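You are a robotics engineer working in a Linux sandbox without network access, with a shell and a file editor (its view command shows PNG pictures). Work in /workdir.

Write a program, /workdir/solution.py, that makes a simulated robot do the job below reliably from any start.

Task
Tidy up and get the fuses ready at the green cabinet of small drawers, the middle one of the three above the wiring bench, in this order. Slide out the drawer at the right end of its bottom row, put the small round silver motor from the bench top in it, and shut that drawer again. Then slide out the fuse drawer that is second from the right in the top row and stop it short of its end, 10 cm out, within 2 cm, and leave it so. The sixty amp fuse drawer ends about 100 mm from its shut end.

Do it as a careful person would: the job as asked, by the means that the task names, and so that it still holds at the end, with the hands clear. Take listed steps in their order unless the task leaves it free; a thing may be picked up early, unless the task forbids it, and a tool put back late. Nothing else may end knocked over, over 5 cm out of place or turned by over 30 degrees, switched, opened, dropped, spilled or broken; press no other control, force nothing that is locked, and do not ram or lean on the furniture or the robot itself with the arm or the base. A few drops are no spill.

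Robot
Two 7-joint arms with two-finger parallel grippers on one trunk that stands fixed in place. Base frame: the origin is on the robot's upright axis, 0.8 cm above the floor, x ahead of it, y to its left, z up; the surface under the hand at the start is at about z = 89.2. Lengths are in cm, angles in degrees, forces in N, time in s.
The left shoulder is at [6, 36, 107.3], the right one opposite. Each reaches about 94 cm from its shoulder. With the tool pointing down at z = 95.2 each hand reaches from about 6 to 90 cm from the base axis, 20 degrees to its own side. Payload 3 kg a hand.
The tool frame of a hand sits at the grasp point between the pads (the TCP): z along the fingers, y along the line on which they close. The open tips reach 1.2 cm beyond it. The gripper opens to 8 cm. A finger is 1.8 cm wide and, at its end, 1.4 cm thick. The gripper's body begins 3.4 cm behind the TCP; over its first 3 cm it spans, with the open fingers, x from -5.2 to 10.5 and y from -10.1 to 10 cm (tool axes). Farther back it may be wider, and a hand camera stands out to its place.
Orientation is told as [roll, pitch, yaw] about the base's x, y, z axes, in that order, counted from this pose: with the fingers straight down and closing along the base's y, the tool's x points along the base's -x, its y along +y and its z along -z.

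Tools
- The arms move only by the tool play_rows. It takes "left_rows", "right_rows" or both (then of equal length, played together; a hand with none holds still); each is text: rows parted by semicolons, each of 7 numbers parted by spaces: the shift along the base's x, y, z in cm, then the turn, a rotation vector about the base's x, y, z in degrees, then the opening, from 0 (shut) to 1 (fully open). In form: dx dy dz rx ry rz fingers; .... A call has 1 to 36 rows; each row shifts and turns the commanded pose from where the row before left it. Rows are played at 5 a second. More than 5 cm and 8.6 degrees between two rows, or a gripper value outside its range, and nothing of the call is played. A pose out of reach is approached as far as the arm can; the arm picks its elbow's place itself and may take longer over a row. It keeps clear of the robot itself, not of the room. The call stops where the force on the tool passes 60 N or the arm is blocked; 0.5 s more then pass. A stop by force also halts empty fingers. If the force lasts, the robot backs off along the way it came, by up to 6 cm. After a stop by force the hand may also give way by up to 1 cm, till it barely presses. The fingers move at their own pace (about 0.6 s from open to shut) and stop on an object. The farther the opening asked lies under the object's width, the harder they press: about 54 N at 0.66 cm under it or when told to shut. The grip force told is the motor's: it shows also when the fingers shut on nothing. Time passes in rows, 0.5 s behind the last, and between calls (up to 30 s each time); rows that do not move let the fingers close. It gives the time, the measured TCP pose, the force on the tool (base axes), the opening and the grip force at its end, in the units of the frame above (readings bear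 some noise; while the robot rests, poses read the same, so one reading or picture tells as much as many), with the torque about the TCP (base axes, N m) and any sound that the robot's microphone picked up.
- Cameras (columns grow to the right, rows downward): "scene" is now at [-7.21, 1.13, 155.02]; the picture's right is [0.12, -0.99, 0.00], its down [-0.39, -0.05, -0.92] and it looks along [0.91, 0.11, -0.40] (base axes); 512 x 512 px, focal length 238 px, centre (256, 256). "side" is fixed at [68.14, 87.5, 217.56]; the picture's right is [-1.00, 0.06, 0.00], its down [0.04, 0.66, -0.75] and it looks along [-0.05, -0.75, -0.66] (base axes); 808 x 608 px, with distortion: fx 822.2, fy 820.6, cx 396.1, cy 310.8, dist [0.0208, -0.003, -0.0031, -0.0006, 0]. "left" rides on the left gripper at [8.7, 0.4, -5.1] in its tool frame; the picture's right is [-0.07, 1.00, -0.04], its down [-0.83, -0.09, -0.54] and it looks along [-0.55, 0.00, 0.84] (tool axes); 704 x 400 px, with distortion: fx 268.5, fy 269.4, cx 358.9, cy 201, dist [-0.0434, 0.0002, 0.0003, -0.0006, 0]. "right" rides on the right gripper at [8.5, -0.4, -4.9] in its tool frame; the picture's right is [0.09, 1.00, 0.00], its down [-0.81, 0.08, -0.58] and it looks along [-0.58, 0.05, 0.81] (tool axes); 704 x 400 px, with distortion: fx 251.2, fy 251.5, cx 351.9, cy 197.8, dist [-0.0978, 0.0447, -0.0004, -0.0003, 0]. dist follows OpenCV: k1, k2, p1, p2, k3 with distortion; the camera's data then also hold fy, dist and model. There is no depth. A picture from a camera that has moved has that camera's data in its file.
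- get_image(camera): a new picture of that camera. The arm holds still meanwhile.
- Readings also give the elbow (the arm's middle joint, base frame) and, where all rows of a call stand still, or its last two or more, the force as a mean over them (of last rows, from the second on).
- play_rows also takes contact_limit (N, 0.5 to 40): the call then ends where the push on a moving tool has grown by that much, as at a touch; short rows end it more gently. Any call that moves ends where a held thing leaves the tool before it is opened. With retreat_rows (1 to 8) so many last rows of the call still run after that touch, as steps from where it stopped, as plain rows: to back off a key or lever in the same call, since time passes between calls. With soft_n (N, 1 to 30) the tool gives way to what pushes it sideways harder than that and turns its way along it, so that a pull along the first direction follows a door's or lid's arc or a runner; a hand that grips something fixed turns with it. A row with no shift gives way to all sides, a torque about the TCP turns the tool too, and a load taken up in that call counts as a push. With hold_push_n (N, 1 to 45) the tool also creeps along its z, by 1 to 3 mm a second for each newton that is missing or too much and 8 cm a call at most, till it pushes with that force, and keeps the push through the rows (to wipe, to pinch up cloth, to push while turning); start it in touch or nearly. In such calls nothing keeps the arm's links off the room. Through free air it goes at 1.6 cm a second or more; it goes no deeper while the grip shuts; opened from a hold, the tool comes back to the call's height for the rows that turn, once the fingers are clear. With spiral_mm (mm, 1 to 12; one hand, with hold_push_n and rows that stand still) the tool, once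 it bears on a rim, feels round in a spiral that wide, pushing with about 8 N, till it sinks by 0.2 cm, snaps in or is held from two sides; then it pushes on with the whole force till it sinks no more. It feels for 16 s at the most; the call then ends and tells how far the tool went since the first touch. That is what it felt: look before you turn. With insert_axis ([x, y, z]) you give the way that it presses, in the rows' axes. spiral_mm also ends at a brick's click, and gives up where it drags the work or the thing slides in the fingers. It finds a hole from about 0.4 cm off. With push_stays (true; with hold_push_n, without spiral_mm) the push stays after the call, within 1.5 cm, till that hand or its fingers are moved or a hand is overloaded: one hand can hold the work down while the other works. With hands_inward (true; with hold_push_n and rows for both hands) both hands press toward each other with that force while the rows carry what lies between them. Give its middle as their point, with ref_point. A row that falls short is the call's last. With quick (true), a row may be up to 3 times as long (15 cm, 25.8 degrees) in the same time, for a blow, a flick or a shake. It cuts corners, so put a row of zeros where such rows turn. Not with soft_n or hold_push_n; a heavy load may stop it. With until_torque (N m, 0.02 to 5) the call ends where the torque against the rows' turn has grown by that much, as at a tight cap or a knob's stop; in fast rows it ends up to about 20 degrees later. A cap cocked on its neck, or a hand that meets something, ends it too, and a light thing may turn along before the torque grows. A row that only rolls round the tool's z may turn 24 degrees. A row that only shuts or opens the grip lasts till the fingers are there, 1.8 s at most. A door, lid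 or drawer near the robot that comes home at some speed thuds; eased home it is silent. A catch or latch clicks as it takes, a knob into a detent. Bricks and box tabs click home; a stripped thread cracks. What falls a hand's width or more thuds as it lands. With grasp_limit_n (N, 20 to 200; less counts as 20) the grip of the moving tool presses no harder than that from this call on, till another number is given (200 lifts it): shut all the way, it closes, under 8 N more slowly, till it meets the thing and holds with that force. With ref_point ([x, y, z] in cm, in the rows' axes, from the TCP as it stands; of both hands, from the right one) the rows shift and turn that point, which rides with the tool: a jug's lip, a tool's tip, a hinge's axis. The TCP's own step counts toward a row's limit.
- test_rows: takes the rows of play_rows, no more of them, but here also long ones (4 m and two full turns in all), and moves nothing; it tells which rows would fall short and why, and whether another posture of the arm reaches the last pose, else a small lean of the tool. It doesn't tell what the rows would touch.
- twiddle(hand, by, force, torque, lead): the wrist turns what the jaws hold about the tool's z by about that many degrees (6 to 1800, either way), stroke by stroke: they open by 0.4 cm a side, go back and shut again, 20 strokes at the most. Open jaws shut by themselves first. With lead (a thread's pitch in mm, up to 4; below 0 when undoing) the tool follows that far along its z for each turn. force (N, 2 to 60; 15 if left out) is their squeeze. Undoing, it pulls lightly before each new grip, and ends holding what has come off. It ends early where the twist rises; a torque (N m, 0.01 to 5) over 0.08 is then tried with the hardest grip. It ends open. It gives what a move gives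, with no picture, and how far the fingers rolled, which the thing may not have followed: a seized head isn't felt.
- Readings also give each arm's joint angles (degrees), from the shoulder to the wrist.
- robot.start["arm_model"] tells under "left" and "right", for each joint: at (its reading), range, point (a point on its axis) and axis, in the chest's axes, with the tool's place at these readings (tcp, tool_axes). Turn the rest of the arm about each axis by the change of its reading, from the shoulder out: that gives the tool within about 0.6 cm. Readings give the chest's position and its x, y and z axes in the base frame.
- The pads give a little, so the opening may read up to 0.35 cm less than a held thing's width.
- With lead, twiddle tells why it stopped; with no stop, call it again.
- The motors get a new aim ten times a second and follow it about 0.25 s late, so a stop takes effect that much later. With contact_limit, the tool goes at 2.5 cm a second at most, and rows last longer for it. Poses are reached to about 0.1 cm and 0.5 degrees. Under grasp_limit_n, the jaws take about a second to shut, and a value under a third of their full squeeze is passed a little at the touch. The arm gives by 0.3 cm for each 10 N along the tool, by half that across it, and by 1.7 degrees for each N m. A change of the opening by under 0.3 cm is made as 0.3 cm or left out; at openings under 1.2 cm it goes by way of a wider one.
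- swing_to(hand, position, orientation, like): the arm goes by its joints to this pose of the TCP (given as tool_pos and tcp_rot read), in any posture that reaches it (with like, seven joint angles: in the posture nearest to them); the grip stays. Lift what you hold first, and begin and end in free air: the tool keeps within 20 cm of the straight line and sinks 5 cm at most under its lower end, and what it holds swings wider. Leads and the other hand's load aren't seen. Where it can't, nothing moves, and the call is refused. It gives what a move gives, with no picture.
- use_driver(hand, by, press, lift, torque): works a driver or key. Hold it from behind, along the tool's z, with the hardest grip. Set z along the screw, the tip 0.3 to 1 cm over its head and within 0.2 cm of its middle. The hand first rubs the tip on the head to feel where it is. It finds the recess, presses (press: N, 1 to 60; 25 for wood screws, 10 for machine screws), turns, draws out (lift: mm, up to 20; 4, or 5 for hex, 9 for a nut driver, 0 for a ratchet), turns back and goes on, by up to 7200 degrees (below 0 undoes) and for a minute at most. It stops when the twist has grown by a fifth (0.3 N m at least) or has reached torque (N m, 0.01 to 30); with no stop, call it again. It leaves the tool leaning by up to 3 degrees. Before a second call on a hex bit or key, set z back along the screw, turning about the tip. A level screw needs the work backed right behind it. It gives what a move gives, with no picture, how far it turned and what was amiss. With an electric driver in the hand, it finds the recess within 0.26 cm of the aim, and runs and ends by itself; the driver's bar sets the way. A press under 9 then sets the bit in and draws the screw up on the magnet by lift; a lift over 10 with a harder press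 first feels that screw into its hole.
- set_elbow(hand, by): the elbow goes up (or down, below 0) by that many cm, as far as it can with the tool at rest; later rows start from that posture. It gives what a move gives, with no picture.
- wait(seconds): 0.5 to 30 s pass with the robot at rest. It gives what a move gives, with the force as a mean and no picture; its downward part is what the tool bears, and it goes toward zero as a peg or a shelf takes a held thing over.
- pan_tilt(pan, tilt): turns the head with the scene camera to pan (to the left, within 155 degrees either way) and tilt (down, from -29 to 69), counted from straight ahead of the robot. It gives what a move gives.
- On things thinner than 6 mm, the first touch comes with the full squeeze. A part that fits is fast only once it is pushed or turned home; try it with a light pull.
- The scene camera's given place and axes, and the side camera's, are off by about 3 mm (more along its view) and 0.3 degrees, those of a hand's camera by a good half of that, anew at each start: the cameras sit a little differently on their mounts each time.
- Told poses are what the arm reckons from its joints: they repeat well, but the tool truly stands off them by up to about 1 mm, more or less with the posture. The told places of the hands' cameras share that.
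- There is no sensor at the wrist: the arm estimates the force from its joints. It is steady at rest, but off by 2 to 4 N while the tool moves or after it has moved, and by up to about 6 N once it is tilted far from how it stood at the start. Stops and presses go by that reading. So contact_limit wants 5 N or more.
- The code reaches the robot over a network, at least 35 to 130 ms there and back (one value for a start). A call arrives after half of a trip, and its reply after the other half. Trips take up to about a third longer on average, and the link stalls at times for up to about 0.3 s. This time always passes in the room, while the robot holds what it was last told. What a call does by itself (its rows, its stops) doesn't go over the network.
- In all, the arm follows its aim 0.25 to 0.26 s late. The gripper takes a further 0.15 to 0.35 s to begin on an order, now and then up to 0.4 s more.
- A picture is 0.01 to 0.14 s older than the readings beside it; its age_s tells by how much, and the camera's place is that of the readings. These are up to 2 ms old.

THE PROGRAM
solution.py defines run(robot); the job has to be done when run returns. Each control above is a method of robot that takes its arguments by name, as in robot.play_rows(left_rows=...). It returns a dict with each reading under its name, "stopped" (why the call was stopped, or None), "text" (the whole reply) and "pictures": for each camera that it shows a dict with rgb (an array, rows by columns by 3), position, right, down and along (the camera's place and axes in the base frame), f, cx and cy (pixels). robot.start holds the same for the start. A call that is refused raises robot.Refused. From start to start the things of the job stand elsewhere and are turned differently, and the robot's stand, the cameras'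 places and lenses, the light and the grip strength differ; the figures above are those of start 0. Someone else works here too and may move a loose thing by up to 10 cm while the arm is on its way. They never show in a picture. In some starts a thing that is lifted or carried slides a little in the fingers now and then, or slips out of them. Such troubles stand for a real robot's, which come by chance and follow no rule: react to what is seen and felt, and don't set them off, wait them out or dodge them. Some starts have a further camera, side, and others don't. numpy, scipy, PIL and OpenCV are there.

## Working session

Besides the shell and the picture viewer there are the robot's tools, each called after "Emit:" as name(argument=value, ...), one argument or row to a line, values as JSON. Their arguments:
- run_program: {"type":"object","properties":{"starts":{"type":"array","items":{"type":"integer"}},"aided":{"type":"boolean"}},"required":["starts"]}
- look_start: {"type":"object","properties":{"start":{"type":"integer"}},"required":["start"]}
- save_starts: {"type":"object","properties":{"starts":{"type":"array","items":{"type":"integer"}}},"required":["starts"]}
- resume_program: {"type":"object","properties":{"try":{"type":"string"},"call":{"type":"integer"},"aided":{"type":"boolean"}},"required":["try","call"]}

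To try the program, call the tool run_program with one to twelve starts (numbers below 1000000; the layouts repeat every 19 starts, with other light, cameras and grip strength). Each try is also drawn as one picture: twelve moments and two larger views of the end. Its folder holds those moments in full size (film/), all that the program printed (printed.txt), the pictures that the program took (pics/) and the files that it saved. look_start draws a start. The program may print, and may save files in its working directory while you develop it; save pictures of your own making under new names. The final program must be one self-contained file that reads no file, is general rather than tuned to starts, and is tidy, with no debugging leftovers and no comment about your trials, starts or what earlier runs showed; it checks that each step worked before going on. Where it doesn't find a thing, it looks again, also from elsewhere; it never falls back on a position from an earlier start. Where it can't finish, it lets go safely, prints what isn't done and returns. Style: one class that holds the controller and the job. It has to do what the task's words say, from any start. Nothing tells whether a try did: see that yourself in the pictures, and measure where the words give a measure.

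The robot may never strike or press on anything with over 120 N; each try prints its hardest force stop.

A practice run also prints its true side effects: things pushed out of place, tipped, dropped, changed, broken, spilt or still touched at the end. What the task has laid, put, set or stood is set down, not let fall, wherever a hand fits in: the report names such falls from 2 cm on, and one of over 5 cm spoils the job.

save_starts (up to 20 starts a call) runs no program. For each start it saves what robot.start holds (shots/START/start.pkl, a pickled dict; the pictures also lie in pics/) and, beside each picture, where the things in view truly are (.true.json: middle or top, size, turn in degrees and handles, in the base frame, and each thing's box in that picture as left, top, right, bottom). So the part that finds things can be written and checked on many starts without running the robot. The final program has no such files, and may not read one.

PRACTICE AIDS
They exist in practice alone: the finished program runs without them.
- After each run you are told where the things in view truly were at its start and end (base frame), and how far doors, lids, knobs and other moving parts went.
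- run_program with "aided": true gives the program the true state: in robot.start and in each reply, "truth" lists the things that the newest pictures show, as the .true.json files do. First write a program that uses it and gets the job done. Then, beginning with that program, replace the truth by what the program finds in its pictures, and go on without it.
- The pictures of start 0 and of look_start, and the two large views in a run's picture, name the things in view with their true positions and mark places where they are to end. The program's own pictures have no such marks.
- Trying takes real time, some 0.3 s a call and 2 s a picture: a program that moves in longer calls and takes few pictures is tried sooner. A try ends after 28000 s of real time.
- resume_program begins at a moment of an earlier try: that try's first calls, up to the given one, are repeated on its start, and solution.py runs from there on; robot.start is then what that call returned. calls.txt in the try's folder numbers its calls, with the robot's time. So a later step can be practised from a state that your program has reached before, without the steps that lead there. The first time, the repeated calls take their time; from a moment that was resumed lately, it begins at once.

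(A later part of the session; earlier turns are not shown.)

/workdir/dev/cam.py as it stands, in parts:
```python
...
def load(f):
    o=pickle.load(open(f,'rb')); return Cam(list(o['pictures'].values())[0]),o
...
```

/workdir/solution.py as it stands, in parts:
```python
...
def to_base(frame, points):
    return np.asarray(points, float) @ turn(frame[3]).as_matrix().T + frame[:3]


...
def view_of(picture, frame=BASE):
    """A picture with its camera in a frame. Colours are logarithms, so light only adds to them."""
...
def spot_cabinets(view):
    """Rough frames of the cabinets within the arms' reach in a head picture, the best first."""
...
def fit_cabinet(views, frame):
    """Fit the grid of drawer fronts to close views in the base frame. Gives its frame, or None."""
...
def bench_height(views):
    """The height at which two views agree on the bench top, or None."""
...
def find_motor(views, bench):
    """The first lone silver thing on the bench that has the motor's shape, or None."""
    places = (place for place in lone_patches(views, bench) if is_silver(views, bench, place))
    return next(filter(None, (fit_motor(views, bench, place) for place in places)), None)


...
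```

Emit:
run_program(
  starts=[2014,2015,2016,2017,2018,2019,2020,2021,2022,2023],
)

```text
start 2014: the program ran to its end; ended at 206 s after 130 calls; force stops 0; side effects: none; picture: runs/018_start2014/film.png
truly, at the start (base frame, cm): small motor drawer middle [89.4, -6.7, 129.6], slid to 0.0 (shut 0.0, open 13.3); small motor middle [65.2, -1.4, 90.7], turned -80.0 degrees; sixty amp fuse drawer middle [89.9, 2.9, 148.2], slid to 0.0 (shut 0.0, open 13.3); iron end cap drawer middle [87.9, -37.5, 129.6], slid to 0.0 (shut 0.0, open 13.3); plastic coupling drawer middle [87.9, -37.5, 135.8], slid to 0.0 (shut 0.0, open 13.3); tap washer drawer middle [87.5, -47.0, 129.6], slid to 0.0 (shut 0.0, open 13.3); plastic end cap drawer middle [87.5, -47.0, 135.8], slid to 0.0 (shut 0.0, open 13.3); brass tee drawer middle [87.9, -37.5, 142.0], slid to 0.0 (shut 0.0, open 13.3); brass coupling drawer middle [87.5, -47.0, 142.0], slid to 0.0 (shut 0.0, open 13.3); copper lug drawer middle [91.3, 31.4, 129.6], slid to 0.0 (shut 0.0, open 13.3); terminal strip drawer middle [91.3, 31.4, 135.8], slid to 0.0 (shut 0.0, open 13.3); copper elbow drawer middle [87.9, -37.5, 148.2], slid to 0.0 (shut 0.0, open 13.3); red wire nut drawer middle [91.3, 31.4, 142.0], slid to 0.0 (shut 0.0, open 13.3); thread tape drawer middle [87.0, -56.6, 129.6], slid to 0.0 (shut 0.0, open 13.3); coil winder reset button middle [41.1, -16.3, 104.9], slid to -0.0 (shut 0.0, open 0.4); heat sink drawer middle [90.8, 21.9, 129.6], slid to 0.0 (shut 0.0, open 13.3)
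truly, at the end (base frame, cm): small motor drawer middle [89.4, -6.7, 129.6], slid to -0.0 (shut 0.0, open 13.3); small motor middle [87.0, -6.6, 129.5], turned -80.0 degrees; sixty amp fuse drawer middle [80.0, 3.3, 148.2], slid to 9.89 (shut 0.0, open 13.3); sixty amp fuse middle [75.7, 1.1, 147.0], turned -99.0 degrees; wire spool middle [88.4, -4.0, 155.6], turned 8.0 degrees; forty amp fuse middle [86.8, 12.9, 147.0], turned 39.0 degrees; yellow wire nut drawer middle [89.4, -6.7, 148.2], slid to 0.0 (shut 0.0, open 13.3); capacitor drawer middle [89.9, 2.9, 142.0], slid to 0.0 (shut 0.0, open 13.3); relay drawer middle [89.4, -6.7, 142.0], slid to 0.0 (shut 0.0, open 13.3); relay middle [90.7, -6.9, 141.7], turned 54.0 degrees; ferrite ring drawer middle [89.9, 2.9, 135.8], slid to 0.0 (shut 0.0, open 13.3); water jug middle [31.6, -50.1, 96.7], turned -153.0 degrees; dial knob drawer middle [89.4, -6.7, 135.8], slid to 0.0 (shut 0.0, open 13.3); forty amp fuse drawer middle [90.4, 12.4, 148.2], slid to 0.0 (shut 0.0, open 13.3); pilot lamp middle [87.6, 1.7, 129.7], turned -160.0 degrees; grey wire nut drawer middle [90.4, 12.4, 142.0], slid to 0.0 (shut 0.0, open 13.3)
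truly, parts that move: small motor drawer slides from 0 (shut) to 133 (open) mm: 0 at the start, 0 to 132 on the way, -0 at the end; sixty amp fuse drawer slides from 0 (shut) to 133 (open) mm: 0 at the start, 0 to 98.9 on the way, 98.9 at the end; iron end cap drawer slides from 0 (shut) to 133 (open) mm: 0 at the start, 0 to 0 on the way, 0 at the end; plastic coupling drawer slides from 0 (shut) to 133 (open) mm: 0 at the start, 0 to 0 on the way, 0 at the end; tap washer drawer slides from 0 (shut) to 133 (open) mm: 0 at the start, 0 to 0 on the way, 0 at the end; plastic end cap drawer slides from 0 (shut) to 133 (open) mm: 0 at the start, 0 to 0 on the way, 0 at the end; brass tee drawer slides from 0 (shut) to 133 (open) mm: 0 at the start, 0 to 0 on the way, 0 at the end; brass coupling drawer slides from 0 (shut) to 133 (open) mm: 0 at the start, 0 to 0 on the way, 0 at the end
The motor is put away, and the fuse drawer stands 10.2 cm out.

start 2015: the program ran to its end; ended at 190 s after 121 calls; force stops 0; side effects: none; picture: runs/018_start2015/film.png
truly, at the start (base frame, cm): small motor drawer middle [81.1, 4.2, 130.6], slid to 2.64 (shut 0.0, open 13.3); small motor middle [57.5, 6.8, 91.7], turned -91.0 degrees; sixty amp fuse drawer middle [82.8, 13.9, 149.2], slid to 0.0 (shut 0.0, open 13.3); copper lug drawer middle [80.0, 42.3, 130.6], slid to 0.0 (shut 0.0, open 13.3); heat sink drawer middle [80.9, 32.9, 130.6], slid to 0.0 (shut 0.0, open 13.3); terminal strip drawer middle [80.0, 42.3, 136.8], slid to 0.0 (shut 0.0, open 13.3); cable gland drawer middle [80.9, 32.9, 136.8], slid to 0.0 (shut 0.0, open 13.3); red wire nut drawer middle [80.0, 42.3, 143.0], slid to 0.0 (shut 0.0, open 13.3); blue wire nut drawer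 middle [80.9, 32.9, 143.0], slid to 0.0 (shut 0.0, open 13.3); toggle switch drawer middle [81.9, 23.4, 130.6], slid to 0.0 (shut 0.0, open 13.3); grommet drawer middle [81.9, 23.4, 136.8], slid to 0.0 (shut 0.0, open 13.3); twenty amp fuse drawer middle [80.0, 42.3, 149.2], slid to 0.0 (shut 0.0, open 13.3); thirty amp fuse drawer middle [80.9, 32.9, 149.2], slid to 0.0 (shut 0.0, open 13.3); grey wire nut drawer middle [81.9, 23.4, 143.0], slid to 0.0 (shut 0.0, open 13.3); tap washer drawer middle [87.8, -35.8, 130.6], slid to 0.0 (shut 0.0, open 13.3); iron end cap drawer middle [86.8, -26.3, 130.6], slid to 0.0 (shut 0.0, open 13.3)
truly, at the end (base frame, cm): small motor drawer middle [83.8, 4.4, 130.6], slid to -0.0 (shut 0.0, open 13.3); small motor middle [80.7, 4.2, 130.5], turned -93.0 degrees; sixty amp fuse drawer middle [73.0, 12.9, 149.2], slid to 9.85 (shut 0.0, open 13.3); relay middle [80.9, 5.9, 142.7], turned 158.0 degrees; yellow wire nut drawer middle [83.8, 4.4, 149.2], slid to 0.0 (shut 0.0, open 13.3); wire spool middle [83.0, 6.1, 156.7], turned -18.0 degrees; capacitor drawer middle [82.8, 13.9, 143.0], slid to 0.0 (shut 0.0, open 13.3); relay drawer middle [83.8, 4.4, 143.0], slid to 0.0 (shut 0.0, open 13.3); water jug middle [32.5, -47.1, 97.7], turned -144.0 degrees; relay middle [85.0, 4.3, 142.7], turned 62.0 degrees; pilot lamp middle [80.2, 11.2, 130.8], turned -128.0 degrees; ferrite ring drawer middle [82.8, 13.9, 136.8], slid to 0.0 (shut 0.0, open 13.3); dial knob drawer middle [83.8, 4.4, 136.8], slid to 0.0 (shut 0.0, open 13.3); forty amp fuse drawer middle [81.9, 23.4, 149.2], slid to 0.0 (shut 0.0, open 13.3); grey wire nut drawer middle [81.9, 23.4, 143.0], slid to 0.0 (shut 0.0, open 13.3); dial knob middle [84.6, 6.6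, 136.1], turned 39.0 degrees
truly, parts that move: small motor drawer slides from 0 (shut) to 133 (open) mm: 26.4 at the start, -0 to 131.1 on the way, -0 at the end; sixty amp fuse drawer slides from 0 (shut) to 133 (open) mm: 0 at the start, 0 to 98.5 on the way, 98.5 at the end; copper lug drawer slides from 0 (shut) to 133 (open) mm: 0 at the start, 0 to 0 on the way, 0 at the end; heat sink drawer slides from 0 (shut) to 133 (open) mm: 0 at the start, 0 to 0 on the way, 0 at the end; terminal strip drawer slides from 0 (shut) to 133 (open) mm: 0 at the start, 0 to 0 on the way, 0 at the end; cable gland drawer slides from 0 (shut) to 133 (open) mm: 0 at the start, 0 to 0 on the way, 0 at the end; red wire nut drawer slides from 0 (shut) to 133 (open) mm: 0 at the start, 0 to 0 on the way, 0 at the end; blue wire nut drawer slides from 0 (shut) to 133 (open) mm: 0 at the start, 0 to 0 on the way, 0 at the end
The motor is put away, and the fuse drawer stands 10.0 cm out.

start 2016: the program ran to its end; ended at 219 s after 130 calls; force stops 0; side effects: none; picture: runs/018_start2016/film.png
truly, at the start (base frame, cm): small motor drawer middle [86.4, -6.2, 130.4], slid to 0.0 (shut 0.0, open 13.3); small motor middle [64.4, -3.1, 91.6], turned -109.0 degrees; sixty amp fuse drawer middle [87.1, 3.3, 149.0], slid to 0.0 (shut 0.0, open 13.3); iron end cap drawer middle [84.0, -37.0, 130.4], slid to 0.0 (shut 0.0, open 13.3); plastic coupling drawer middle [84.0, -37.0, 136.6], slid to 0.0 (shut 0.0, open 13.3); tap washer drawer middle [83.2, -46.5, 130.4], slid to 0.0 (shut 0.0, open 13.3); plastic end cap drawer middle [83.2, -46.5, 136.6], slid to 0.0 (shut 0.0, open 13.3); brass tee drawer middle [84.0, -37.0, 142.8], slid to -0.0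 (shut 0.0, open 13.3); brass coupling drawer middle [83.2, -46.5, 142.8], slid to -0.0 (shut 0.0, open 13.3); heat sink middle [84.9, 22.8, 129.7], turned -93.0 degrees; thread tape drawer middle [82.5, -56.0, 130.4], slid to 0.0 (shut 0.0, open 13.3); copper lug drawer middle [89.4, 31.8, 130.4], slid to 0.0 (shut 0.0, open 13.3); copper elbow drawer middle [84.0, -37.0, 149.0], slid to 0.0 (shut 0.0, open 13.3); iron elbow drawer middle [82.5, -56.0, 136.6], slid to 0.0 (shut 0.0, open 13.3); terminal strip drawer middle [89.4, 31.8, 136.6], slid to 0.0 (shut 0.0, open 13.3); copper tee drawer middle [83.2, -46.5, 149.0], slid to 0.0 (shut 0.0, open 13.3)
truly, at the end (base frame, cm): small motor drawer middle [86.4, -6.2, 130.4], slid to -0.0 (shut 0.0, open 13.3); small motor middle [83.5, -6.1, 130.4], turned -119.0 degrees; sixty amp fuse drawer middle [77.4, 4.1, 149.0], slid to 9.76 (shut 0.0, open 13.3); capacitor middle [83.9, 3.3, 143.1], turned 118.0 degrees; yellow wire nut drawer middle [86.4, -6.2, 149.0], slid to 0.0 (shut 0.0, open 13.3); capacitor drawer middle [87.1, 3.3, 142.8], slid to 0.0 (shut 0.0, open 13.3); relay drawer middle [86.4, -6.2, 142.8], slid to 0.0 (shut 0.0, open 13.3); wire spool middle [86.6, -5.3, 156.6], turned -39.0 degrees; relay middle [87.6, -6.5, 142.5], turned 52.0 degrees; water jug middle [29.9, -50.4, 97.5], turned -154.0 degrees; ferrite ring drawer middle [87.1, 3.3, 136.6], slid to -0.0 (shut 0.0, open 13.3); dial knob drawer middle [86.4, -6.2, 136.6], slid to 0.0 (shut 0.0, open 13.3); forty amp fuse drawer middle [87.9, 12.8, 149.0], slid to 0.0 (shut 0.0, open 13.3); grey wire nut drawer middle [87.9, 12.8, 142.8], slid to 0.0 (shut 0.0, open 13.3); dial knob middle [87.7, -4.2, 136.0], turned 29.0 degrees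; wire spool middle [89.5, 7.6, 156.6], turned -72.0 degrees
truly, parts that move: small motor drawer slides from 0 (shut) to 133 (open) mm: 0 at the start, 0 to 132.6 on the way, -0 at the end; sixty amp fuse drawer slides from 0 (shut) to 133 (open) mm: 0 at the start, 0 to 97.6 on the way, 97.6 at the end; iron end cap drawer slides from 0 (shut) to 133 (open) mm: 0 at the start, 0 to 0 on the way, 0 at the end; plastic coupling drawer slides from 0 (shut) to 133 (open) mm: 0 at the start, 0 to 0 on the way, 0 at the end; tap washer drawer slides from 0 (shut) to 133 (open) mm: 0 at the start, 0 to 0 on the way, 0 at the end; plastic end cap drawer slides from 0 (shut) to 133 (open) mm: 0 at the start, 0 to 0 on the way, 0 at the end; brass tee drawer slides from 0 (shut) to 133 (open) mm: -0 at the start, -0 to -0 on the way, -0 at the end; brass coupling drawer slides from 0 (shut) to 133 (open) mm: -0 at the start, -0 to -0 on the way, -0 at the end
The motor is put away, and the fuse drawer stands 10.0 cm out.

start 2017: the program ran to its end; ended at 195 s after 121 calls; force stops 0; side effects: none; picture: runs/018_start2017/film.png
truly, at the start (base frame, cm): small motor drawer middle [85.5, 5.0, 131.2], slid to 2.63 (shut 0.0, open 13.3); small motor middle [60.9, 10.8, 92.3], turned -103.0 degrees; sixty amp fuse drawer middle [89.0, 14.3, 149.8], slid to 0.0 (shut 0.0, open 13.3); tap washer drawer middle [84.7, -35.5, 131.2], slid to 0.0 (shut 0.0, open 13.3); plastic end cap drawer middle [84.7, -35.5, 137.4], slid to 0.0 (shut 0.0, open 13.3); iron elbow drawer middle [83.9, -45.0, 137.4], slid to 0.0 (shut 0.0, open 13.3); iron end cap drawer middle [85.5, -26.0, 131.2], slid to 0.0 (shut 0.0, open 13.3); brass coupling drawer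 middle [84.7, -35.5, 143.6], slid to 0.0 (shut 0.0, open 13.3); plastic coupling drawer middle [85.5, -26.0, 137.4], slid to 0.0 (shut 0.0, open 13.3); brass tee drawer middle [85.5, -26.0, 143.6], slid to 0.0 (shut 0.0, open 13.3); copper elbow middle [83.1, -26.0, 149.1], turned 148.0 degrees; heat sink drawer middle [90.6, 33.3, 131.2], slid to 0.0 (shut 0.0, open 13.3); copper tee drawer middle [84.7, -35.5, 149.8], slid to 0.0 (shut 0.0, open 13.3); cable gland drawer middle [90.6, 33.3, 137.4], slid to 0.0 (shut 0.0, open 13.3); toggle switch drawer middle [89.8, 23.8, 131.2], slid to 0.0 (shut 0.0, open 13.3); copper lug drawer middle [91.4, 42.8, 131.2], slid to 0.0 (shut 0.0, open 13.3)
truly, at the end (base frame, cm): small motor drawer middle [88.1, 4.8, 131.2], slid to -0.0 (shut 0.0, open 13.3); small motor middle [85.5, 5.4, 131.1], turned -131.0 degrees; small motor drawer compartment top [89.4, 4.7, 129.6], turned -95.0 degrees; sixty amp fuse drawer middle [79.0, 15.2, 149.8], slid to 9.98 (shut 0.0, open 13.3); yellow wire nut drawer middle [88.1, 4.8, 149.8], slid to -0.0 (shut 0.0, open 13.3); capacitor drawer middle [89.0, 14.3, 143.6], slid to 0.0 (shut 0.0, open 13.3); relay drawer middle [88.1, 4.8, 143.6], slid to 0.0 (shut 0.0, open 13.3); relay middle [89.4, 4.5, 143.3], turned 52.0 degrees; ferrite ring drawer middle [89.0, 14.3, 137.4], slid to 0.0 (shut 0.0, open 13.3); wire spool middle [89.5, 5.3, 157.1], turned -33.0 degrees; forty amp fuse drawer middle [89.8, 23.8, 149.8], slid to 0.0 (shut 0.0, open 13.3); pilot lamp middle [85.7, 17.6, 131.4], turned 168.0 degrees; dial knob drawer middle [88.1, 4.8, 137.4], slid to 0.0 (shut 0.0, open 13.3); grey wire nut drawer middle [89.8, 23.8, 143.6], slid to 0.0 (shut 0.0, open 13.3); red charger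 clamp middle [42.9, -57.5, 92.5], turned -95.0 degrees; wire spool middle [91.4, 18.6, 157.1], turned -73.0 degrees
truly, parts that move: small motor drawer slides from 0 (shut) to 133 (open) mm: 26.3 at the start, -0 to 132.4 on the way, -0 at the end; sixty amp fuse drawer slides from 0 (shut) to 133 (open) mm: 0 at the start, 0 to 99.8 on the way, 99.8 at the end; tap washer drawer slides from 0 (shut) to 133 (open) mm: 0 at the start, 0 to 0 on the way, 0 at the end; plastic end cap drawer slides from 0 (shut) to 133 (open) mm: 0 at the start, 0 to 0 on the way, 0 at the end; iron elbow drawer slides from 0 (shut) to 133 (open) mm: 0 at the start, 0 to 0 on the way, 0 at the end; iron end cap drawer slides from 0 (shut) to 133 (open) mm: 0 at the start, 0 to 0 on the way, 0 at the end; brass coupling drawer slides from 0 (shut) to 133 (open) mm: 0 at the start, 0 to 0 on the way, 0 at the end; plastic coupling drawer slides from 0 (shut) to 133 (open) mm: 0 at the start, 0 to 0 on the way, 0 at the end
The motor is put away, and the fuse drawer stands 10.0 cm out.

start 2018: the program ran to its end; ended at 219 s after 130 calls; force stops 0; side effects: none; picture: runs/018_start2018/film.png
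truly, at the start (base frame, cm): small motor drawer middle [89.9, -3.0, 130.6], slid to 0.0 (shut 0.0, open 13.3); small motor middle [67.5, -2.2, 91.6], turned -92.0 degrees; sixty amp fuse drawer middle [89.7, 6.5, 149.2], slid to 0.0 (shut 0.0, open 13.3); copper lug drawer middle [88.9, 35.1, 130.6], slid to 0.0 (shut 0.0, open 13.3); terminal strip drawer middle [88.9, 35.1, 136.8], slid to 0.0 (shut 0.0, open 13.3); iron end cap drawer middle [90.7, -33.9, 130.6], slid to 0.0 (shut 0.0, open 13.3); heat sink drawer middle [89.1, 25.6, 130.6], slid to 0.0 (shut 0.0, open 13.3); red wire nut drawer middle [88.9, 35.1, 143.0], slid to 0.0 (shut 0.0, open 13.3); plastic coupling drawer middle [90.7, -33.9, 136.8], slid to 0.0 (shut 0.0, open 13.3); cable gland drawer middle [89.1, 25.6, 136.8], slid to 0.0 (shut 0.0, open 13.3); tap washer drawer middle [91.0, -43.4, 130.6], slid to 0.0 (shut 0.0, open 13.3); thirty amp fuse middle [85.3, 25.5, 148.0], turned -28.0 degrees; coil winder reset button middle [42.5, -16.2, 105.9], slid to -0.0 (shut 0.0, open 0.4); plastic end cap drawer middle [91.0, -43.4, 136.8], slid to 0.0 (shut 0.0, open 13.3); brass tee drawer middle [90.7, -33.9, 143.0], slid to 0.0 (shut 0.0, open 13.3); blue wire nut drawer middle [89.1, 25.6, 143.0], slid to 0.0 (shut 0.0, open 13.3)
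truly, at the end (base frame, cm): small motor drawer middle [89.9, -3.0, 130.6], slid to 0.0 (shut 0.0, open 13.3); small motor middle [87.1, -3.2, 130.4], turned -102.0 degrees; small motor drawer compartment top [91.1, -3.0, 129.0], turned -88.0 degrees; sixty amp fuse drawer middle [80.0, 6.3, 149.2], slid to 9.68 (shut 0.0, open 13.3); sixty amp fuse middle [76.6, 4.0, 148.0], turned -80.0 degrees; relay middle [87.1, -0.8, 142.7], turned 112.0 degrees; yellow wire nut middle [87.8, -2.9, 148.8], turned 42.0 degrees; water jug middle [38.3, -52.6, 97.7], turned -148.0 degrees; forty amp fuse middle [85.8, 16.4, 148.0], turned 43.0 degrees; yellow wire nut drawer middle [89.9, -3.0, 149.2], slid to 0.0 (shut 0.0, open 13.3); wire spool middle [89.4, -0.1, 156.5], turned 37.0 degrees; capacitor drawer middle [89.7, 6.5, 143.0], slid to 0.0 (shut 0.0, open 13.3); relay drawer middle [89.9, -3.0, 143.0], slid to 0.0 (shut 0.0, open 13.3); relay middle [91.6, -1.9, 142.7], turned 80.0 degrees; ferrite ring drawer middle [89.7, 6.5, 136.8], slid to 0.0 (shut 0.0, open 13.3); dial knob drawer middle [89.9, -3.0, 136.8], slid to 0.0 (shut 0.0, open 13.3)
truly, parts that move: small motor drawer slides from 0 (shut) to 133 (open) mm: 0 at the start, 0 to 132.4 on the way, 0 at the end; sixty amp fuse drawer slides from 0 (shut) to 133 (open) mm: 0 at the start, 0 to 96.8 on the way, 96.8 at the end; copper lug drawer slides from 0 (shut) to 133 (open) mm: 0 at the start, 0 to 0 on the way, 0 at the end; terminal strip drawer slides from 0 (shut) to 133 (open) mm: 0 at the start, 0 to 0 on the way, 0 at the end; iron end cap drawer slides from 0 (shut) to 133 (open) mm: 0 at the start, 0 to 0 on the way, 0 at the end; heat sink drawer slides from 0 (shut) to 133 (open) mm: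 0 at the start, 0 to 0 on the way, 0 at the end; red wire nut drawer slides from 0 (shut) to 133 (open) mm: 0 at the start, 0 to 0 on the way, 0 at the end; plastic coupling drawer slides from 0 (shut) to 133 (open) mm: 0 at the start, 0 to 0 on the way, 0 at the end
The motor is put away, and the fuse drawer stands 10.0 cm out.

start 2019: the program ran to its end; ended at 208 s after 130 calls; force stops 0; side effects: none; picture: runs/018_start2019/film.png
truly, at the start (base frame, cm): small motor drawer middle [84.8, -7.1, 130.1], slid to 2.53 (shut 0.0, open 13.3); small motor middle [60.6, -3.4, 91.3], turned -78.0 degrees; sixty amp fuse drawer middle [87.3, 2.5, 148.7], slid to 0.0 (shut 0.0, open 13.3); iron end cap drawer middle [87.5, -38.0, 130.1], slid to 0.0 (shut 0.0, open 13.3); copper lug drawer middle [87.2, 31.0, 130.1], slid to 0.0 (shut 0.0, open 13.3); plastic coupling drawer middle [87.5, -38.0, 136.3], slid to 0.0 (shut 0.0, open 13.3); terminal strip drawer middle [87.2, 31.0, 136.3], slid to 0.0 (shut 0.0, open 13.3); tap washer drawer middle [87.5, -47.5, 130.1], slid to 0.0 (shut 0.0, open 13.3); brass tee drawer middle [87.5, -38.0, 142.5], slid to 0.0 (shut 0.0, open 13.3); red wire nut drawer middle [87.2, 31.0, 142.5], slid to 0.0 (shut 0.0, open 13.3); plastic end cap drawer middle [87.5, -47.5, 136.3], slid to 0.0 (shut 0.0, open 13.3); heat sink drawer middle [87.3, 21.5, 130.1], slid to 0.0 (shut 0.0, open 13.3); cable gland drawer middle [87.3, 21.5, 136.3], slid to 0.0 (shut 0.0, open 13.3); brass coupling drawer middle [87.5, -47.5, 142.5], slid to 0.0 (shut 0.0, open 13.3); coil winder reset button middle [39.6, -19.2, 105.4], slid to -0.0 (shut 0.0, open 0.4); copper elbow drawer middle [87.5, -38.0, 148.7], slid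 to 0.0 (shut 0.0, open 13.3)
truly, at the end (base frame, cm): small motor drawer middle [87.4, -7.1, 130.1], slid to 0.0 (shut 0.0, open 13.3); small motor middle [84.2, -6.8, 130.1], turned -57.0 degrees; sixty amp fuse drawer middle [77.5, 2.4, 148.7], slid to 9.85 (shut 0.0, open 13.3); yellow wire nut drawer middle [87.4, -7.1, 148.7], slid to 0.0 (shut 0.0, open 13.3); capacitor drawer middle [87.3, 2.5, 142.5], slid to 0.0 (shut 0.0, open 13.3); relay drawer middle [87.4, -7.1, 142.5], slid to 0.0 (shut 0.0, open 13.3); water jug middle [31.5, -53.5, 97.1], turned -150.0 degrees; relay middle [88.6, -7.3, 142.1], turned 57.0 degrees; ferrite ring drawer middle [87.3, 2.5, 136.3], slid to 0.0 (shut 0.0, open 13.3); forty amp fuse drawer middle [87.3, 12.0, 148.7], slid to 0.0 (shut 0.0, open 13.3); dial knob drawer middle [87.4, -7.1, 136.3], slid to 0.0 (shut 0.0, open 13.3); pilot lamp middle [85.2, 1.0, 130.2], turned -139.0 degrees; grey wire nut drawer middle [87.3, 12.0, 142.5], slid to 0.0 (shut 0.0, open 13.3); dial knob middle [88.5, -5.0, 135.6], turned 34.0 degrees; wire spool middle [89.3, 7.0, 156.2], turned -68.0 degrees; ferrite ring middle [88.8, 2.7, 135.2], turned -143.0 degrees
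truly, parts that move: small motor drawer slides from 0 (shut) to 133 (open) mm: 25.3 at the start, -0 to 127.4 on the way, 0 at the end; sixty amp fuse drawer slides from 0 (shut) to 133 (open) mm: 0 at the start, 0 to 98.5 on the way, 98.5 at the end; iron end cap drawer slides from 0 (shut) to 133 (open) mm: 0 at the start, 0 to 0 on the way, 0 at the end; copper lug drawer slides from 0 (shut) to 133 (open) mm: 0 at the start, 0 to 0 on the way, 0 at the end; plastic coupling drawer slides from 0 (shut) to 133 (open) mm: 0 at the start, 0 to 0 on the way, 0 at the end; terminal strip drawer slides from 0 (shut) to 133 (open) mm: 0 at the start, 0 to 0 on the way, 0 at the end; tap washer drawer slides from 0 (shut) to 133 (open) mm: 0 at the start, 0 to 0 on the way, 0 at the end; brass tee drawer slides from 0 (shut) to 133 (open) mm: 0 at the start, 0 to 0 on the way, 0 at the end
The motor is put away, and the fuse drawer stands 10.0 cm out.

start 2020: the program ran to its end; ended at 190 s after 121 calls; force stops 0; side effects: none; picture: runs/018_start2020/film.png
truly, at the start (base frame, cm): small motor drawer middle [81.0, 2.3, 129.4], slid to 2.51 (shut 0.0, open 13.3); small motor middle [62.4, 7.9, 90.5], turned -103.0 degrees; small motor drawer compartment top [82.3, 2.3, 127.8], turned -93.0 degrees; sixty amp fuse drawer middle [84.0, 11.7, 148.0], slid to 0.0 (shut 0.0, open 13.3); tap washer drawer middle [81.4, -38.2, 129.4], slid to 0.0 (shut 0.0, open 13.3); plastic end cap drawer middle [81.4, -38.2, 135.6], slid to 0.0 (shut 0.0, open 13.3); iron end cap drawer middle [81.9, -28.7, 129.4], slid to 0.0 (shut 0.0, open 13.3); plastic coupling drawer middle [81.9, -28.7, 135.6], slid to 0.0 (shut 0.0, open 13.3); thread tape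 drawer middle [80.9, -47.7, 129.4], slid to 0.0 (shut 0.0, open 13.3); brass coupling drawer middle [81.4, -38.2, 141.8], slid to 0.0 (shut 0.0, open 13.3); iron elbow drawer middle [80.9, -47.7, 135.6], slid to 0.0 (shut 0.0, open 13.3); brass tee drawer middle [81.9, -28.7, 141.8], slid to 0.0 (shut 0.0, open 13.3); heat sink drawer middle [85.0, 30.7, 129.4], slid to 0.0 (shut 0.0, open 13.3); copper lug drawer middle [85.5, 40.2, 129.4], slid to 0.0 (shut 0.0, open 13.3); cable gland drawer middle [85.0, 30.7, 135.6], slid to 0.0 (shut 0.0, open 13.3); brass end cap drawer middle [80.9, -47.7, 141.8], slid to 0.0 (shut 0.0, open 13.3)
truly, at the end (base frame, cm): small motor drawer middle [83.5, 2.2, 129.4], slid to 0.0 (shut 0.0, open 13.3); small motor middle [80.9, 2.6, 129.3], turned -102.0 degrees; small motor drawer compartment top [84.8, 2.1, 127.8], turned -93.0 degrees; sixty amp fuse drawer middle [74.1, 12.2, 148.0], slid to 9.94 (shut 0.0, open 13.3); sixty amp fuse middle [75.1, 12.2, 146.9], turned 100.0 degrees; relay middle [80.1, 1.6, 141.5], turned 106.0 degrees; yellow wire nut drawer middle [83.5, 2.2, 148.0], slid to 0.0 (shut 0.0, open 13.3); wire spool middle [83.1, 3.4, 155.6], turned -13.0 degrees; capacitor drawer middle [84.0, 11.7, 141.8], slid to 0.0 (shut 0.0, open 13.3); relay drawer middle [83.5, 2.2, 141.8], slid to -0.0 (shut 0.0, open 13.3); capacitor middle [85.4, 12.7, 142.2], turned 85.0 degrees; relay middle [84.8, 1.9, 141.5], turned 54.0 degrees; ferrite ring drawer middle [84.0, 11.7, 135.6], slid to 0.0 (shut 0.0, open 13.3); forty amp fuse drawer middle [84.5, 21.2, 148.0], slid to 0.0 (shut 0.0, open 13.3); yellow wire nut middle [85.5, 0.6, 147.6], turned 7.0 degrees; dial knob drawer middle [83.5, 2.2, 135.6], slid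 to 0.0 (shut 0.0, open 13.3)
truly, parts that move: small motor drawer slides from 0 (shut) to 133 (open) mm: 25.1 at the start, -0 to 129.2 on the way, 0 at the end; sixty amp fuse drawer slides from 0 (shut) to 133 (open) mm: 0 at the start, 0 to 99.4 on the way, 99.4 at the end; tap washer drawer slides from 0 (shut) to 133 (open) mm: 0 at the start, 0 to 0 on the way, 0 at the end; plastic end cap drawer slides from 0 (shut) to 133 (open) mm: 0 at the start, 0 to 0 on the way, 0 at the end; iron end cap drawer slides from 0 (shut) to 133 (open) mm: 0 at the start, 0 to 0 on the way, 0 at the end; plastic coupling drawer slides from 0 (shut) to 133 (open) mm: 0 at the start, 0 to 0 on the way, 0 at the end; thread tape drawer slides from 0 (shut) to 133 (open) mm: 0 at the start, 0 to 0 on the way, 0 at the end; brass coupling drawer slides from 0 (shut) to 133 (open) mm: 0 at the start, 0 to 0 on the way, 0 at the end
The motor is put away, and the fuse drawer stands 10.1 cm out.

start 2021: the program ran to its end; ended at 190 s after 121 calls; force stops 0; side effects: none; picture: runs/018_start2021/film.png
truly, at the start (base frame, cm): small motor drawer middle [87.4, -12.8, 130.5], slid to 2.58 (shut 0.0, open 13.3); small motor middle [66.0, -6.1, 91.6], turned -107.0 degrees; sixty amp fuse drawer middle [91.0, -3.6, 149.1], slid to 0.0 (shut 0.0, open 13.3); iron end cap drawer middle [86.7, -43.9, 130.5], slid to 0.0 (shut 0.0, open 13.3); plastic coupling drawer middle [86.7, -43.9, 136.7], slid to 0.0 (shut 0.0, open 13.3); brass tee drawer middle [86.7, -43.9, 142.9], slid to -0.0 (shut 0.0, open 13.3); tap washer drawer middle [85.7, -53.3, 130.5], slid to 0.0 (shut 0.0, open 13.3); coil winder reset button middle [41.2, -20.0, 105.9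], slid to -0.0 (shut 0.0, open 0.4); plastic end cap drawer middle [85.7, -53.3, 136.7], slid to 0.0 (shut 0.0, open 13.3); coil winder crank middle [44.4, -20.3, 102.0], turned to 0.0 degrees (shut 0.0, open 360.0); brass coupling drawer middle [85.7, -53.3, 142.9], slid to 0.0 (shut 0.0, open 13.3); copper elbow drawer middle [86.7, -43.9, 149.1], slid to 0.0 (shut 0.0, open 13.3); copper tee drawer middle [85.7, -53.3, 149.1], slid to -0.0 (shut 0.0, open 13.3); thread tape drawer middle [84.7, -62.8, 130.5], slid to 0.0 (shut 0.0, open 13.3); copper lug drawer middle [94.0, 24.8, 130.5], slid to 0.0 (shut 0.0, open 13.3); iron elbow drawer middle [84.7, -62.8, 136.7], slid to 0.0 (shut 0.0, open 13.3)
truly, at the end (base frame, cm): small motor drawer middle [90.0, -13.1, 130.5], slid to -0.0 (shut 0.0, open 13.3); small motor middle [87.0, -12.8, 130.4], turned -108.0 degrees; sixty amp fuse drawer middle [81.0, -2.6, 149.1], slid to 10.02 (shut 0.0, open 13.3); capacitor middle [87.4, -5.3, 143.2], turned 128.0 degrees; yellow wire nut drawer middle [90.0, -13.1, 149.1], slid to 0.0 (shut 0.0, open 13.3); capacitor drawer middle [91.0, -3.6, 142.9], slid to 0.0 (shut 0.0, open 13.3); relay drawer middle [90.0, -13.1, 142.9], slid to 0.0 (shut 0.0, open 13.3); ferrite ring middle [89.3, -5.7, 135.7], turned -136.0 degrees; relay middle [91.2, -13.5, 142.6], turned 51.0 degrees; ferrite ring drawer middle [91.0, -3.6, 136.7], slid to 0.0 (shut 0.0, open 13.3); dial knob drawer middle [90.0, -13.1, 136.7], slid to 0.0 (shut 0.0, open 13.3); forty amp fuse drawer middle [92.0, 5.8, 149.1], slid to 0.0 (shut 0.0, open 13.3); heat-shrink sleeve middle [42.9, 62.6, 95.1], slid to 0.0 (shut 0.0, open 8.6); grey wire nut drawer middle [92.0, 5.8, 142.9], slid to 0.0 (shut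 0.0, open 13.3); dial knob middle [91.3, -11.1, 136.0], turned 27.0 degrees; wire spool middle [93.4, 0.6, 156.7], turned -74.0 degrees
truly, parts that move: small motor drawer slides from 0 (shut) to 133 (open) mm: 25.8 at the start, -0 to 130.7 on the way, -0 at the end; sixty amp fuse drawer slides from 0 (shut) to 133 (open) mm: 0 at the start, 0 to 100.6 on the way, 100.2 at the end; iron end cap drawer slides from 0 (shut) to 133 (open) mm: 0 at the start, 0 to 0 on the way, 0 at the end; plastic coupling drawer slides from 0 (shut) to 133 (open) mm: 0 at the start, 0 to 0 on the way, 0 at the end; brass tee drawer slides from 0 (shut) to 133 (open) mm: -0 at the start, -0 to -0 on the way, -0 at the end; tap washer drawer slides from 0 (shut) to 133 (open) mm: 0 at the start, 0 to 0 on the way, 0 at the end; coil winder reset button slides from 0 (shut) to 4 (open) mm: -0 at the start, -0 to -0 on the way, -0 at the end; plastic end cap drawer slides from 0 (shut) to 133 (open) mm: 0 at the start, 0 to 0 on the way, 0 at the end
The motor is put away, and the fuse drawer stands 10.1 cm out.

start 2022: the program ran to its end; ended at 255 s after 150 calls; force stops 0; side effects: none; picture: runs/018_start2022/film.png
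truly, at the start (base frame, cm): small motor drawer middle [86.8, -0.1, 129.5], slid to 2.52 (shut 0.0, open 13.3); small motor middle [62.7, 2.1, 90.5], turned -86.0 degrees; sixty amp fuse drawer middle [88.2, 9.6, 148.1], slid to 0.0 (shut 0.0, open 13.3); copper lug drawer middle [84.9, 38.0, 129.5], slid to 0.0 (shut 0.0, open 13.3); terminal strip drawer middle [84.9, 38.0, 135.7], slid to -0.0 (shut 0.0, open 13.3); heat sink drawer middle [86.0, 28.5, 129.5], slid to 0.0 (shut 0.0, open 13.3); red wire nut drawer middle [84.9, 38.0, 141.9], slid to 0.0 (shut 0.0, open 13.3); cable gland drawer middle [86.0, 28.5, 135.7], slid to 0.0 (shut 0.0, open 13.3); blue wire nut drawer middle [86.0, 28.5, 141.9], slid to 0.0 (shut 0.0, open 13.3); twenty amp fuse drawer middle [84.9, 38.0, 148.1], slid to 0.0 (shut 0.0, open 13.3); toggle switch drawer middle [87.1, 19.1, 129.5], slid to 0.0 (shut 0.0, open 13.3); thirty amp fuse drawer middle [86.0, 28.5, 148.1], slid to 0.0 (shut 0.0, open 13.3); grommet drawer middle [87.1, 19.1, 135.7], slid to 0.0 (shut 0.0, open 13.3); iron end cap drawer middle [92.9, -30.5, 129.5], slid to 0.0 (shut 0.0, open 13.3); grey wire nut drawer middle [87.1, 19.1, 141.9], slid to 0.0 (shut 0.0, open 13.3); plastic coupling drawer middle [92.9, -30.5, 135.7], slid to 0.0 (shut 0.0, open 13.3)
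truly, at the end (base frame, cm): small motor drawer middle [89.3, 0.2, 129.5], slid to -0.0 (shut 0.0, open 13.3); small motor middle [87.0, 0.0, 129.3], turned -94.0 degrees; small motor drawer compartment top [90.5, 0.3, 127.8], turned -83.0 degrees; sixty amp fuse drawer middle [78.6, 8.5, 148.1], slid to 9.63 (shut 0.0, open 13.3); yellow wire nut drawer middle [89.3, 0.2, 148.1], slid to 0.0 (shut 0.0, open 13.3); water jug middle [38.9, -52.2, 96.6], turned -143.0 degrees; capacitor drawer middle [88.2, 9.6, 141.9], slid to 0.0 (shut 0.0, open 13.3); relay drawer middle [89.3, 0.2, 141.9], slid to 0.0 (shut 0.0, open 13.3); relay middle [90.5, 0.1, 141.5], turned 63.0 degrees; ferrite ring drawer middle [88.2, 9.6, 135.7], slid to 0.0 (shut 0.0, open 13.3); forty amp fuse drawer middle [87.1, 19.1, 148.1], slid to 0.0 (shut 0.0, open 13.3); dial knob drawer middle [89.3, 0.2, 135.7], slid to 0.0 (shut 0.0, open 13.3); wire spool middle [90.6, 0.6, 157.2], turned 47.0 degrees; pilot lamp middle [85.8, 7.6, 129.6], turned -117.0 degrees; grey wire nut drawer middle [87.1, 19.1, 141.9], slid to 0.0 (shut 0.0, open 13.3); wire spool middle [89.7, 14.4, 155.7], turned -61.0 degrees
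truly, parts that move: small motor drawer slides from 0 (shut) to 133 (open) mm: 25.2 at the start, -0 to 130 on the way, -0 at the end; sixty amp fuse drawer slides from 0 (shut) to 133 (open) mm: 0 at the start, 0 to 96.3 on the way, 96.3 at the end; copper lug drawer slides from 0 (shut) to 133 (open) mm: 0 at the start, 0 to 0 on the way, 0 at the end; terminal strip drawer slides from 0 (shut) to 133 (open) mm: -0 at the start, -0 to -0 on the way, -0 at the end; heat sink drawer slides from 0 (shut) to 133 (open) mm: 0 at the start, 0 to 0 on the way, 0 at the end; red wire nut drawer slides from 0 (shut) to 133 (open) mm: 0 at the start, 0 to 0 on the way, 0 at the end; cable gland drawer slides from 0 (shut) to 133 (open) mm: 0 at the start, 0 to 0 on the way, 0 at the end; blue wire nut drawer slides from 0 (shut) to 133 (open) mm: 0 at the start, 0 to 0 on the way, 0 at the end
The motor is put away, and the fuse drawer stands 9.9 cm out.

start 2023: the program ran to its end; ended at 183 s after 121 calls; force stops 0; side effects: none; picture: runs/018_start2023/film.png
truly, at the start (base frame, cm): small motor drawer middle [88.8, 4.7, 130.9], slid to 0.0 (shut 0.0, open 13.3); small motor middle [63.8, 11.9, 92.0], turned -84.0 degrees; sixty amp fuse drawer middle [89.8, 14.2, 149.5], slid to 0.0 (shut 0.0, open 13.3); tap washer drawer middle [84.7, -35.5, 130.9], slid to 0.0 (shut 0.0, open 13.3); plastic end cap drawer middle [84.7, -35.5, 137.1], slid to 0.0 (shut 0.0, open 13.3); iron end cap drawer middle [85.7, -26.1, 130.9], slid to 0.0 (shut 0.0, open 13.3); brass coupling drawer middle [84.7, -35.5, 143.3], slid to 0.0 (shut 0.0, open 13.3); plastic coupling drawer middle [85.7, -26.1, 137.1], slid to 0.0 (shut 0.0, open 13.3);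 brass tee drawer middle [85.7, -26.1, 143.3], slid to 0.0 (shut 0.0, open 13.3); copper tee drawer middle [84.7, -35.5, 149.5], slid to -0.0 (shut 0.0, open 13.3); heat sink drawer middle [91.7, 33.1, 130.9], slid to 0.0 (shut 0.0, open 13.3); cable gland drawer middle [91.7, 33.1, 137.1], slid to 0.0 (shut 0.0, open 13.3); copper elbow drawer middle [85.7, -26.1, 149.5], slid to 0.0 (shut 0.0, open 13.3); toggle switch drawer middle [90.7, 23.6, 130.9], slid to 0.0 (shut 0.0, open 13.3); copper lug drawer middle [92.6, 42.6, 130.9], slid to 0.0 (shut 0.0, open 13.3); grommet drawer middle [90.7, 23.6, 137.1], slid to 0.0 (shut 0.0, open 13.3)
truly, at the end (base frame, cm): small motor drawer middle [88.8, 4.7, 130.9], slid to -0.0 (shut 0.0, open 13.3); small motor middle [85.1, 5.2, 130.8], turned -83.0 degrees; sixty amp fuse drawer middle [79.9, 15.2, 149.5], slid to 9.95 (shut 0.0, open 13.3); yellow wire nut drawer middle [88.8, 4.7, 149.5], slid to 0.0 (shut 0.0, open 13.3); capacitor drawer middle [89.8, 14.2, 143.3], slid to 0.0 (shut 0.0, open 13.3); relay drawer middle [88.8, 4.7, 143.3], slid to 0.0 (shut 0.0, open 13.3); relay middle [90.0, 4.4, 142.9], turned 51.0 degrees; ferrite ring drawer middle [89.8, 14.2, 137.1], slid to 0.0 (shut 0.0, open 13.3); dial knob drawer middle [88.8, 4.7, 137.1], slid to 0.0 (shut 0.0, open 13.3); forty amp fuse drawer middle [90.7, 23.6, 149.5], slid to 0.0 (shut 0.0, open 13.3); grey wire nut drawer middle [90.7, 23.6, 143.3], slid to 0.0 (shut 0.0, open 13.3); dial knob middle [90.1, 6.7, 136.4], turned 28.0 degrees; ferrite ring middle [90.9, 12.8, 136.0], turned -157.0 degrees; red charger clamp middle [42.6, -56.9, 92.1], turned -96.0 degrees; wire spool middle [92.2, 18.5, 158.5], turned -77.0 degrees; grommet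 drawer middle [90.7, 23.6, 137.1], slid to 0.0 (shut 0.0, open 13.3)
truly, parts that move: small motor drawer slides from 0 (shut) to 133 (open) mm: 0 at the start, 0 to 130.6 on the way, -0 at the end; sixty amp fuse drawer slides from 0 (shut) to 133 (open) mm: 0 at the start, 0 to 99.5 on the way, 99.5 at the end; tap washer drawer slides from 0 (shut) to 133 (open) mm: 0 at the start, 0 to 0 on the way, 0 at the end; plastic end cap drawer slides from 0 (shut) to 133 (open) mm: 0 at the start, 0 to 0 on the way, 0 at the end; iron end cap drawer slides from 0 (shut) to 133 (open) mm: 0 at the start, 0 to 0 on the way, 0 at the end; brass coupling drawer slides from 0 (shut) to 133 (open) mm: 0 at the start, 0 to 0 on the way, 0 at the end; plastic coupling drawer slides from 0 (shut) to 133 (open) mm: 0 at the start, 0 to 0 on the way, 0 at the end; brass tee drawer slides from 0 (shut) to 133 (open) mm: 0 at the start, 0 to 0 on the way, 0 at the end
The motor is put away, and the fuse drawer stands 10.1 cm out.
```

```bash
cd /workdir; awk '$1>=54 && $1<=92 {printf "%s:%s%s ", $1, $2, ($4=="play_rows"?"":"("substr($4,1,1)")")}' runs/018_start2022/calls.txt; echo; ls runs/018_start2022/pics/*.png | xargs -n1 basename | tr '\n' ' '; md5sum solution.py runs/018_start2022/solution.py; grep -n -i -E "DEV|open\(|pickle|truth|start [0-9]" solution.py; python -m pyflakes solution.py 2>&1 | head
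```

```text
54:82.9(w) 55:83.0(g) 56:88.3 57:95.2 58:97.3 59:98.4(w) 60:98.6(g) 61:99.5 62:100.5 63:103.1 64:105.5 65:106.6(w) 66:106.7(g) 67:109.0 68:110.1(w) 69:110.2(g) 70:111.4 71:112.5(w) 72:112.7(g) 73:114.5 74:115.6(w) 75:115.7(g) 76:119.9 77:126.5 78:131.7 79:132.9(w) 80:133.0(g) 81:136.9 82:138.6 83:139.8 84:142.1 85:144.7 86:145.9 87:147.9 88:149.5 89:151.5 90:154.9 91:158.4 92:160.0 
000_left.png 000_right.png 000_scene.png 000_side.png 006_scene.png 015_right.png 019_right.png 022_right.png 026_right.png 039_right.png 042_right.png 047_right.png 058_right.png 061_right.png 065_right.png 068_right.png 075_right.png 083_right.png 086_right.png 090_right.png 093_right.png 100_right.png 127_right.png 131_right.png 135_right.png 146_right.png 150_right.png 164_left.png 167_left.png 178_left.png 181_left.png 72daa233d9ac6ba9d3e8ea3d1eb06c94  solution.py
72daa233d9ac6ba9d3e8ea3d1eb06c94  runs/018_start2022/solution.py
python3.13: No module named pyflakes
```

View /workdir/runs/018_start2022/film.png

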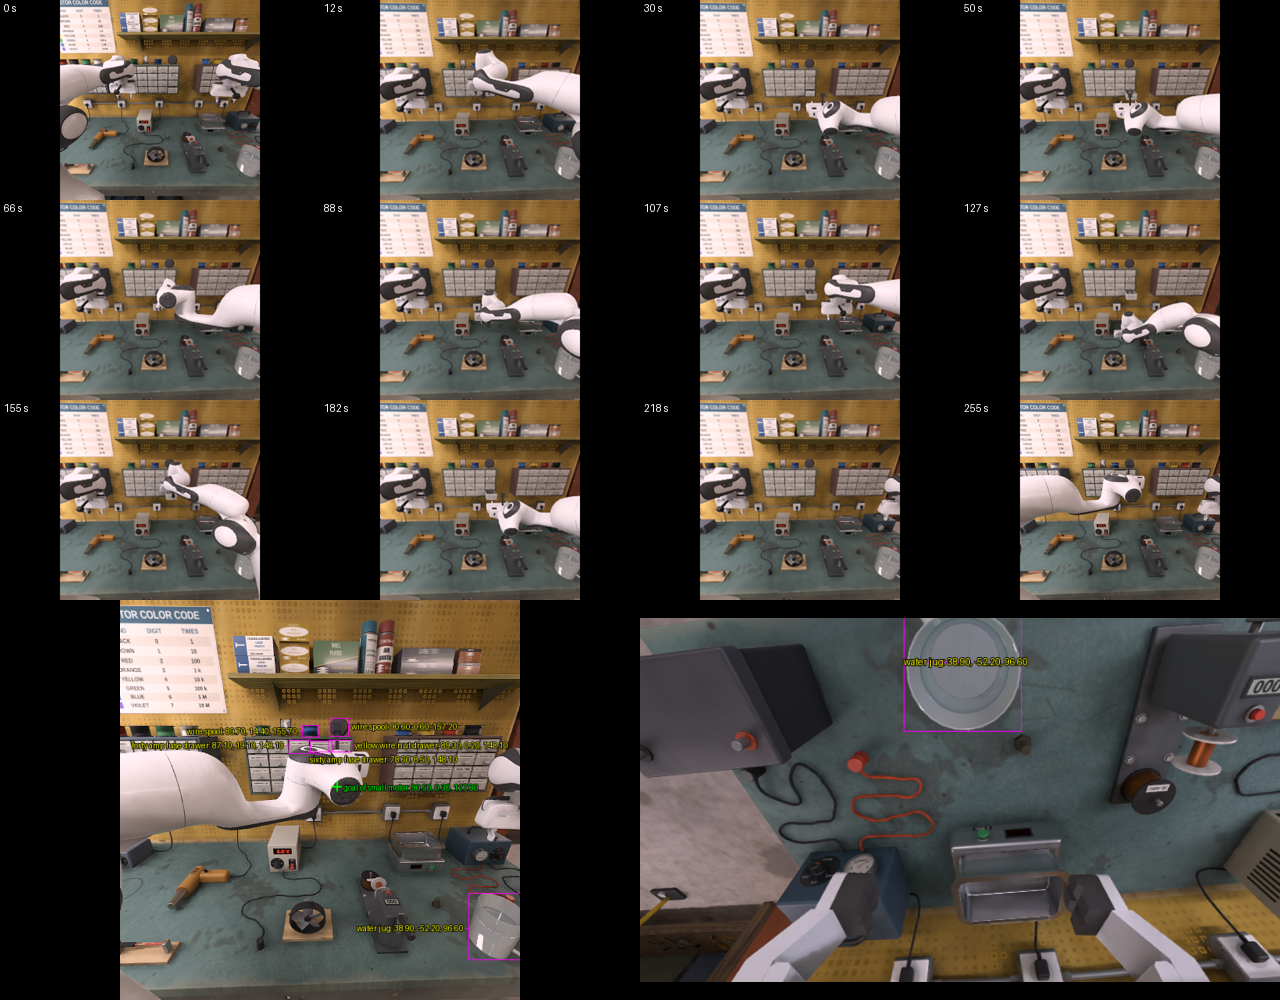

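```bash
cd /workdir && md5sum solution.py bak/final_2.py && cat > tv16.py <<'E'
import json,glob,numpy as np
from PIL import Image
import solution as S
def pic(run,n):
    f=glob.glob(f'{run}/pics/{n}*.png')[0]; d=json.load(open(f[:-4]+'.json')); d['rgb']=np.array(Image.open(f).convert('RGB')); return d
run='runs/018_start2022'
rough=S.spot_cabinets(S.view_of(pic(run,'006')))[0]
frame=S.fit_cabinet([S.view_of(pic(run,n)) for n in('015','019')],rough)
for ns in (('058','061','065','068'),('083','086','090','093')):
    views=[S.view_of(pic(run,n),frame) for n in ns]
    m=S.find_motor(views,S.bench_height(views[2:])); print(S.to_base(frame,m.middle).round(1),m.heading)
E
python tv16.py; rm -rf __pycache__
```

```text
72daa233d9ac6ba9d3e8ea3d1eb06c94  solution.py
72daa233d9ac6ba9d3e8ea3d1eb06c94  bak/final_2.py
[62.4  2.  90. ] None
[71.6  3.9 90. ] None
```

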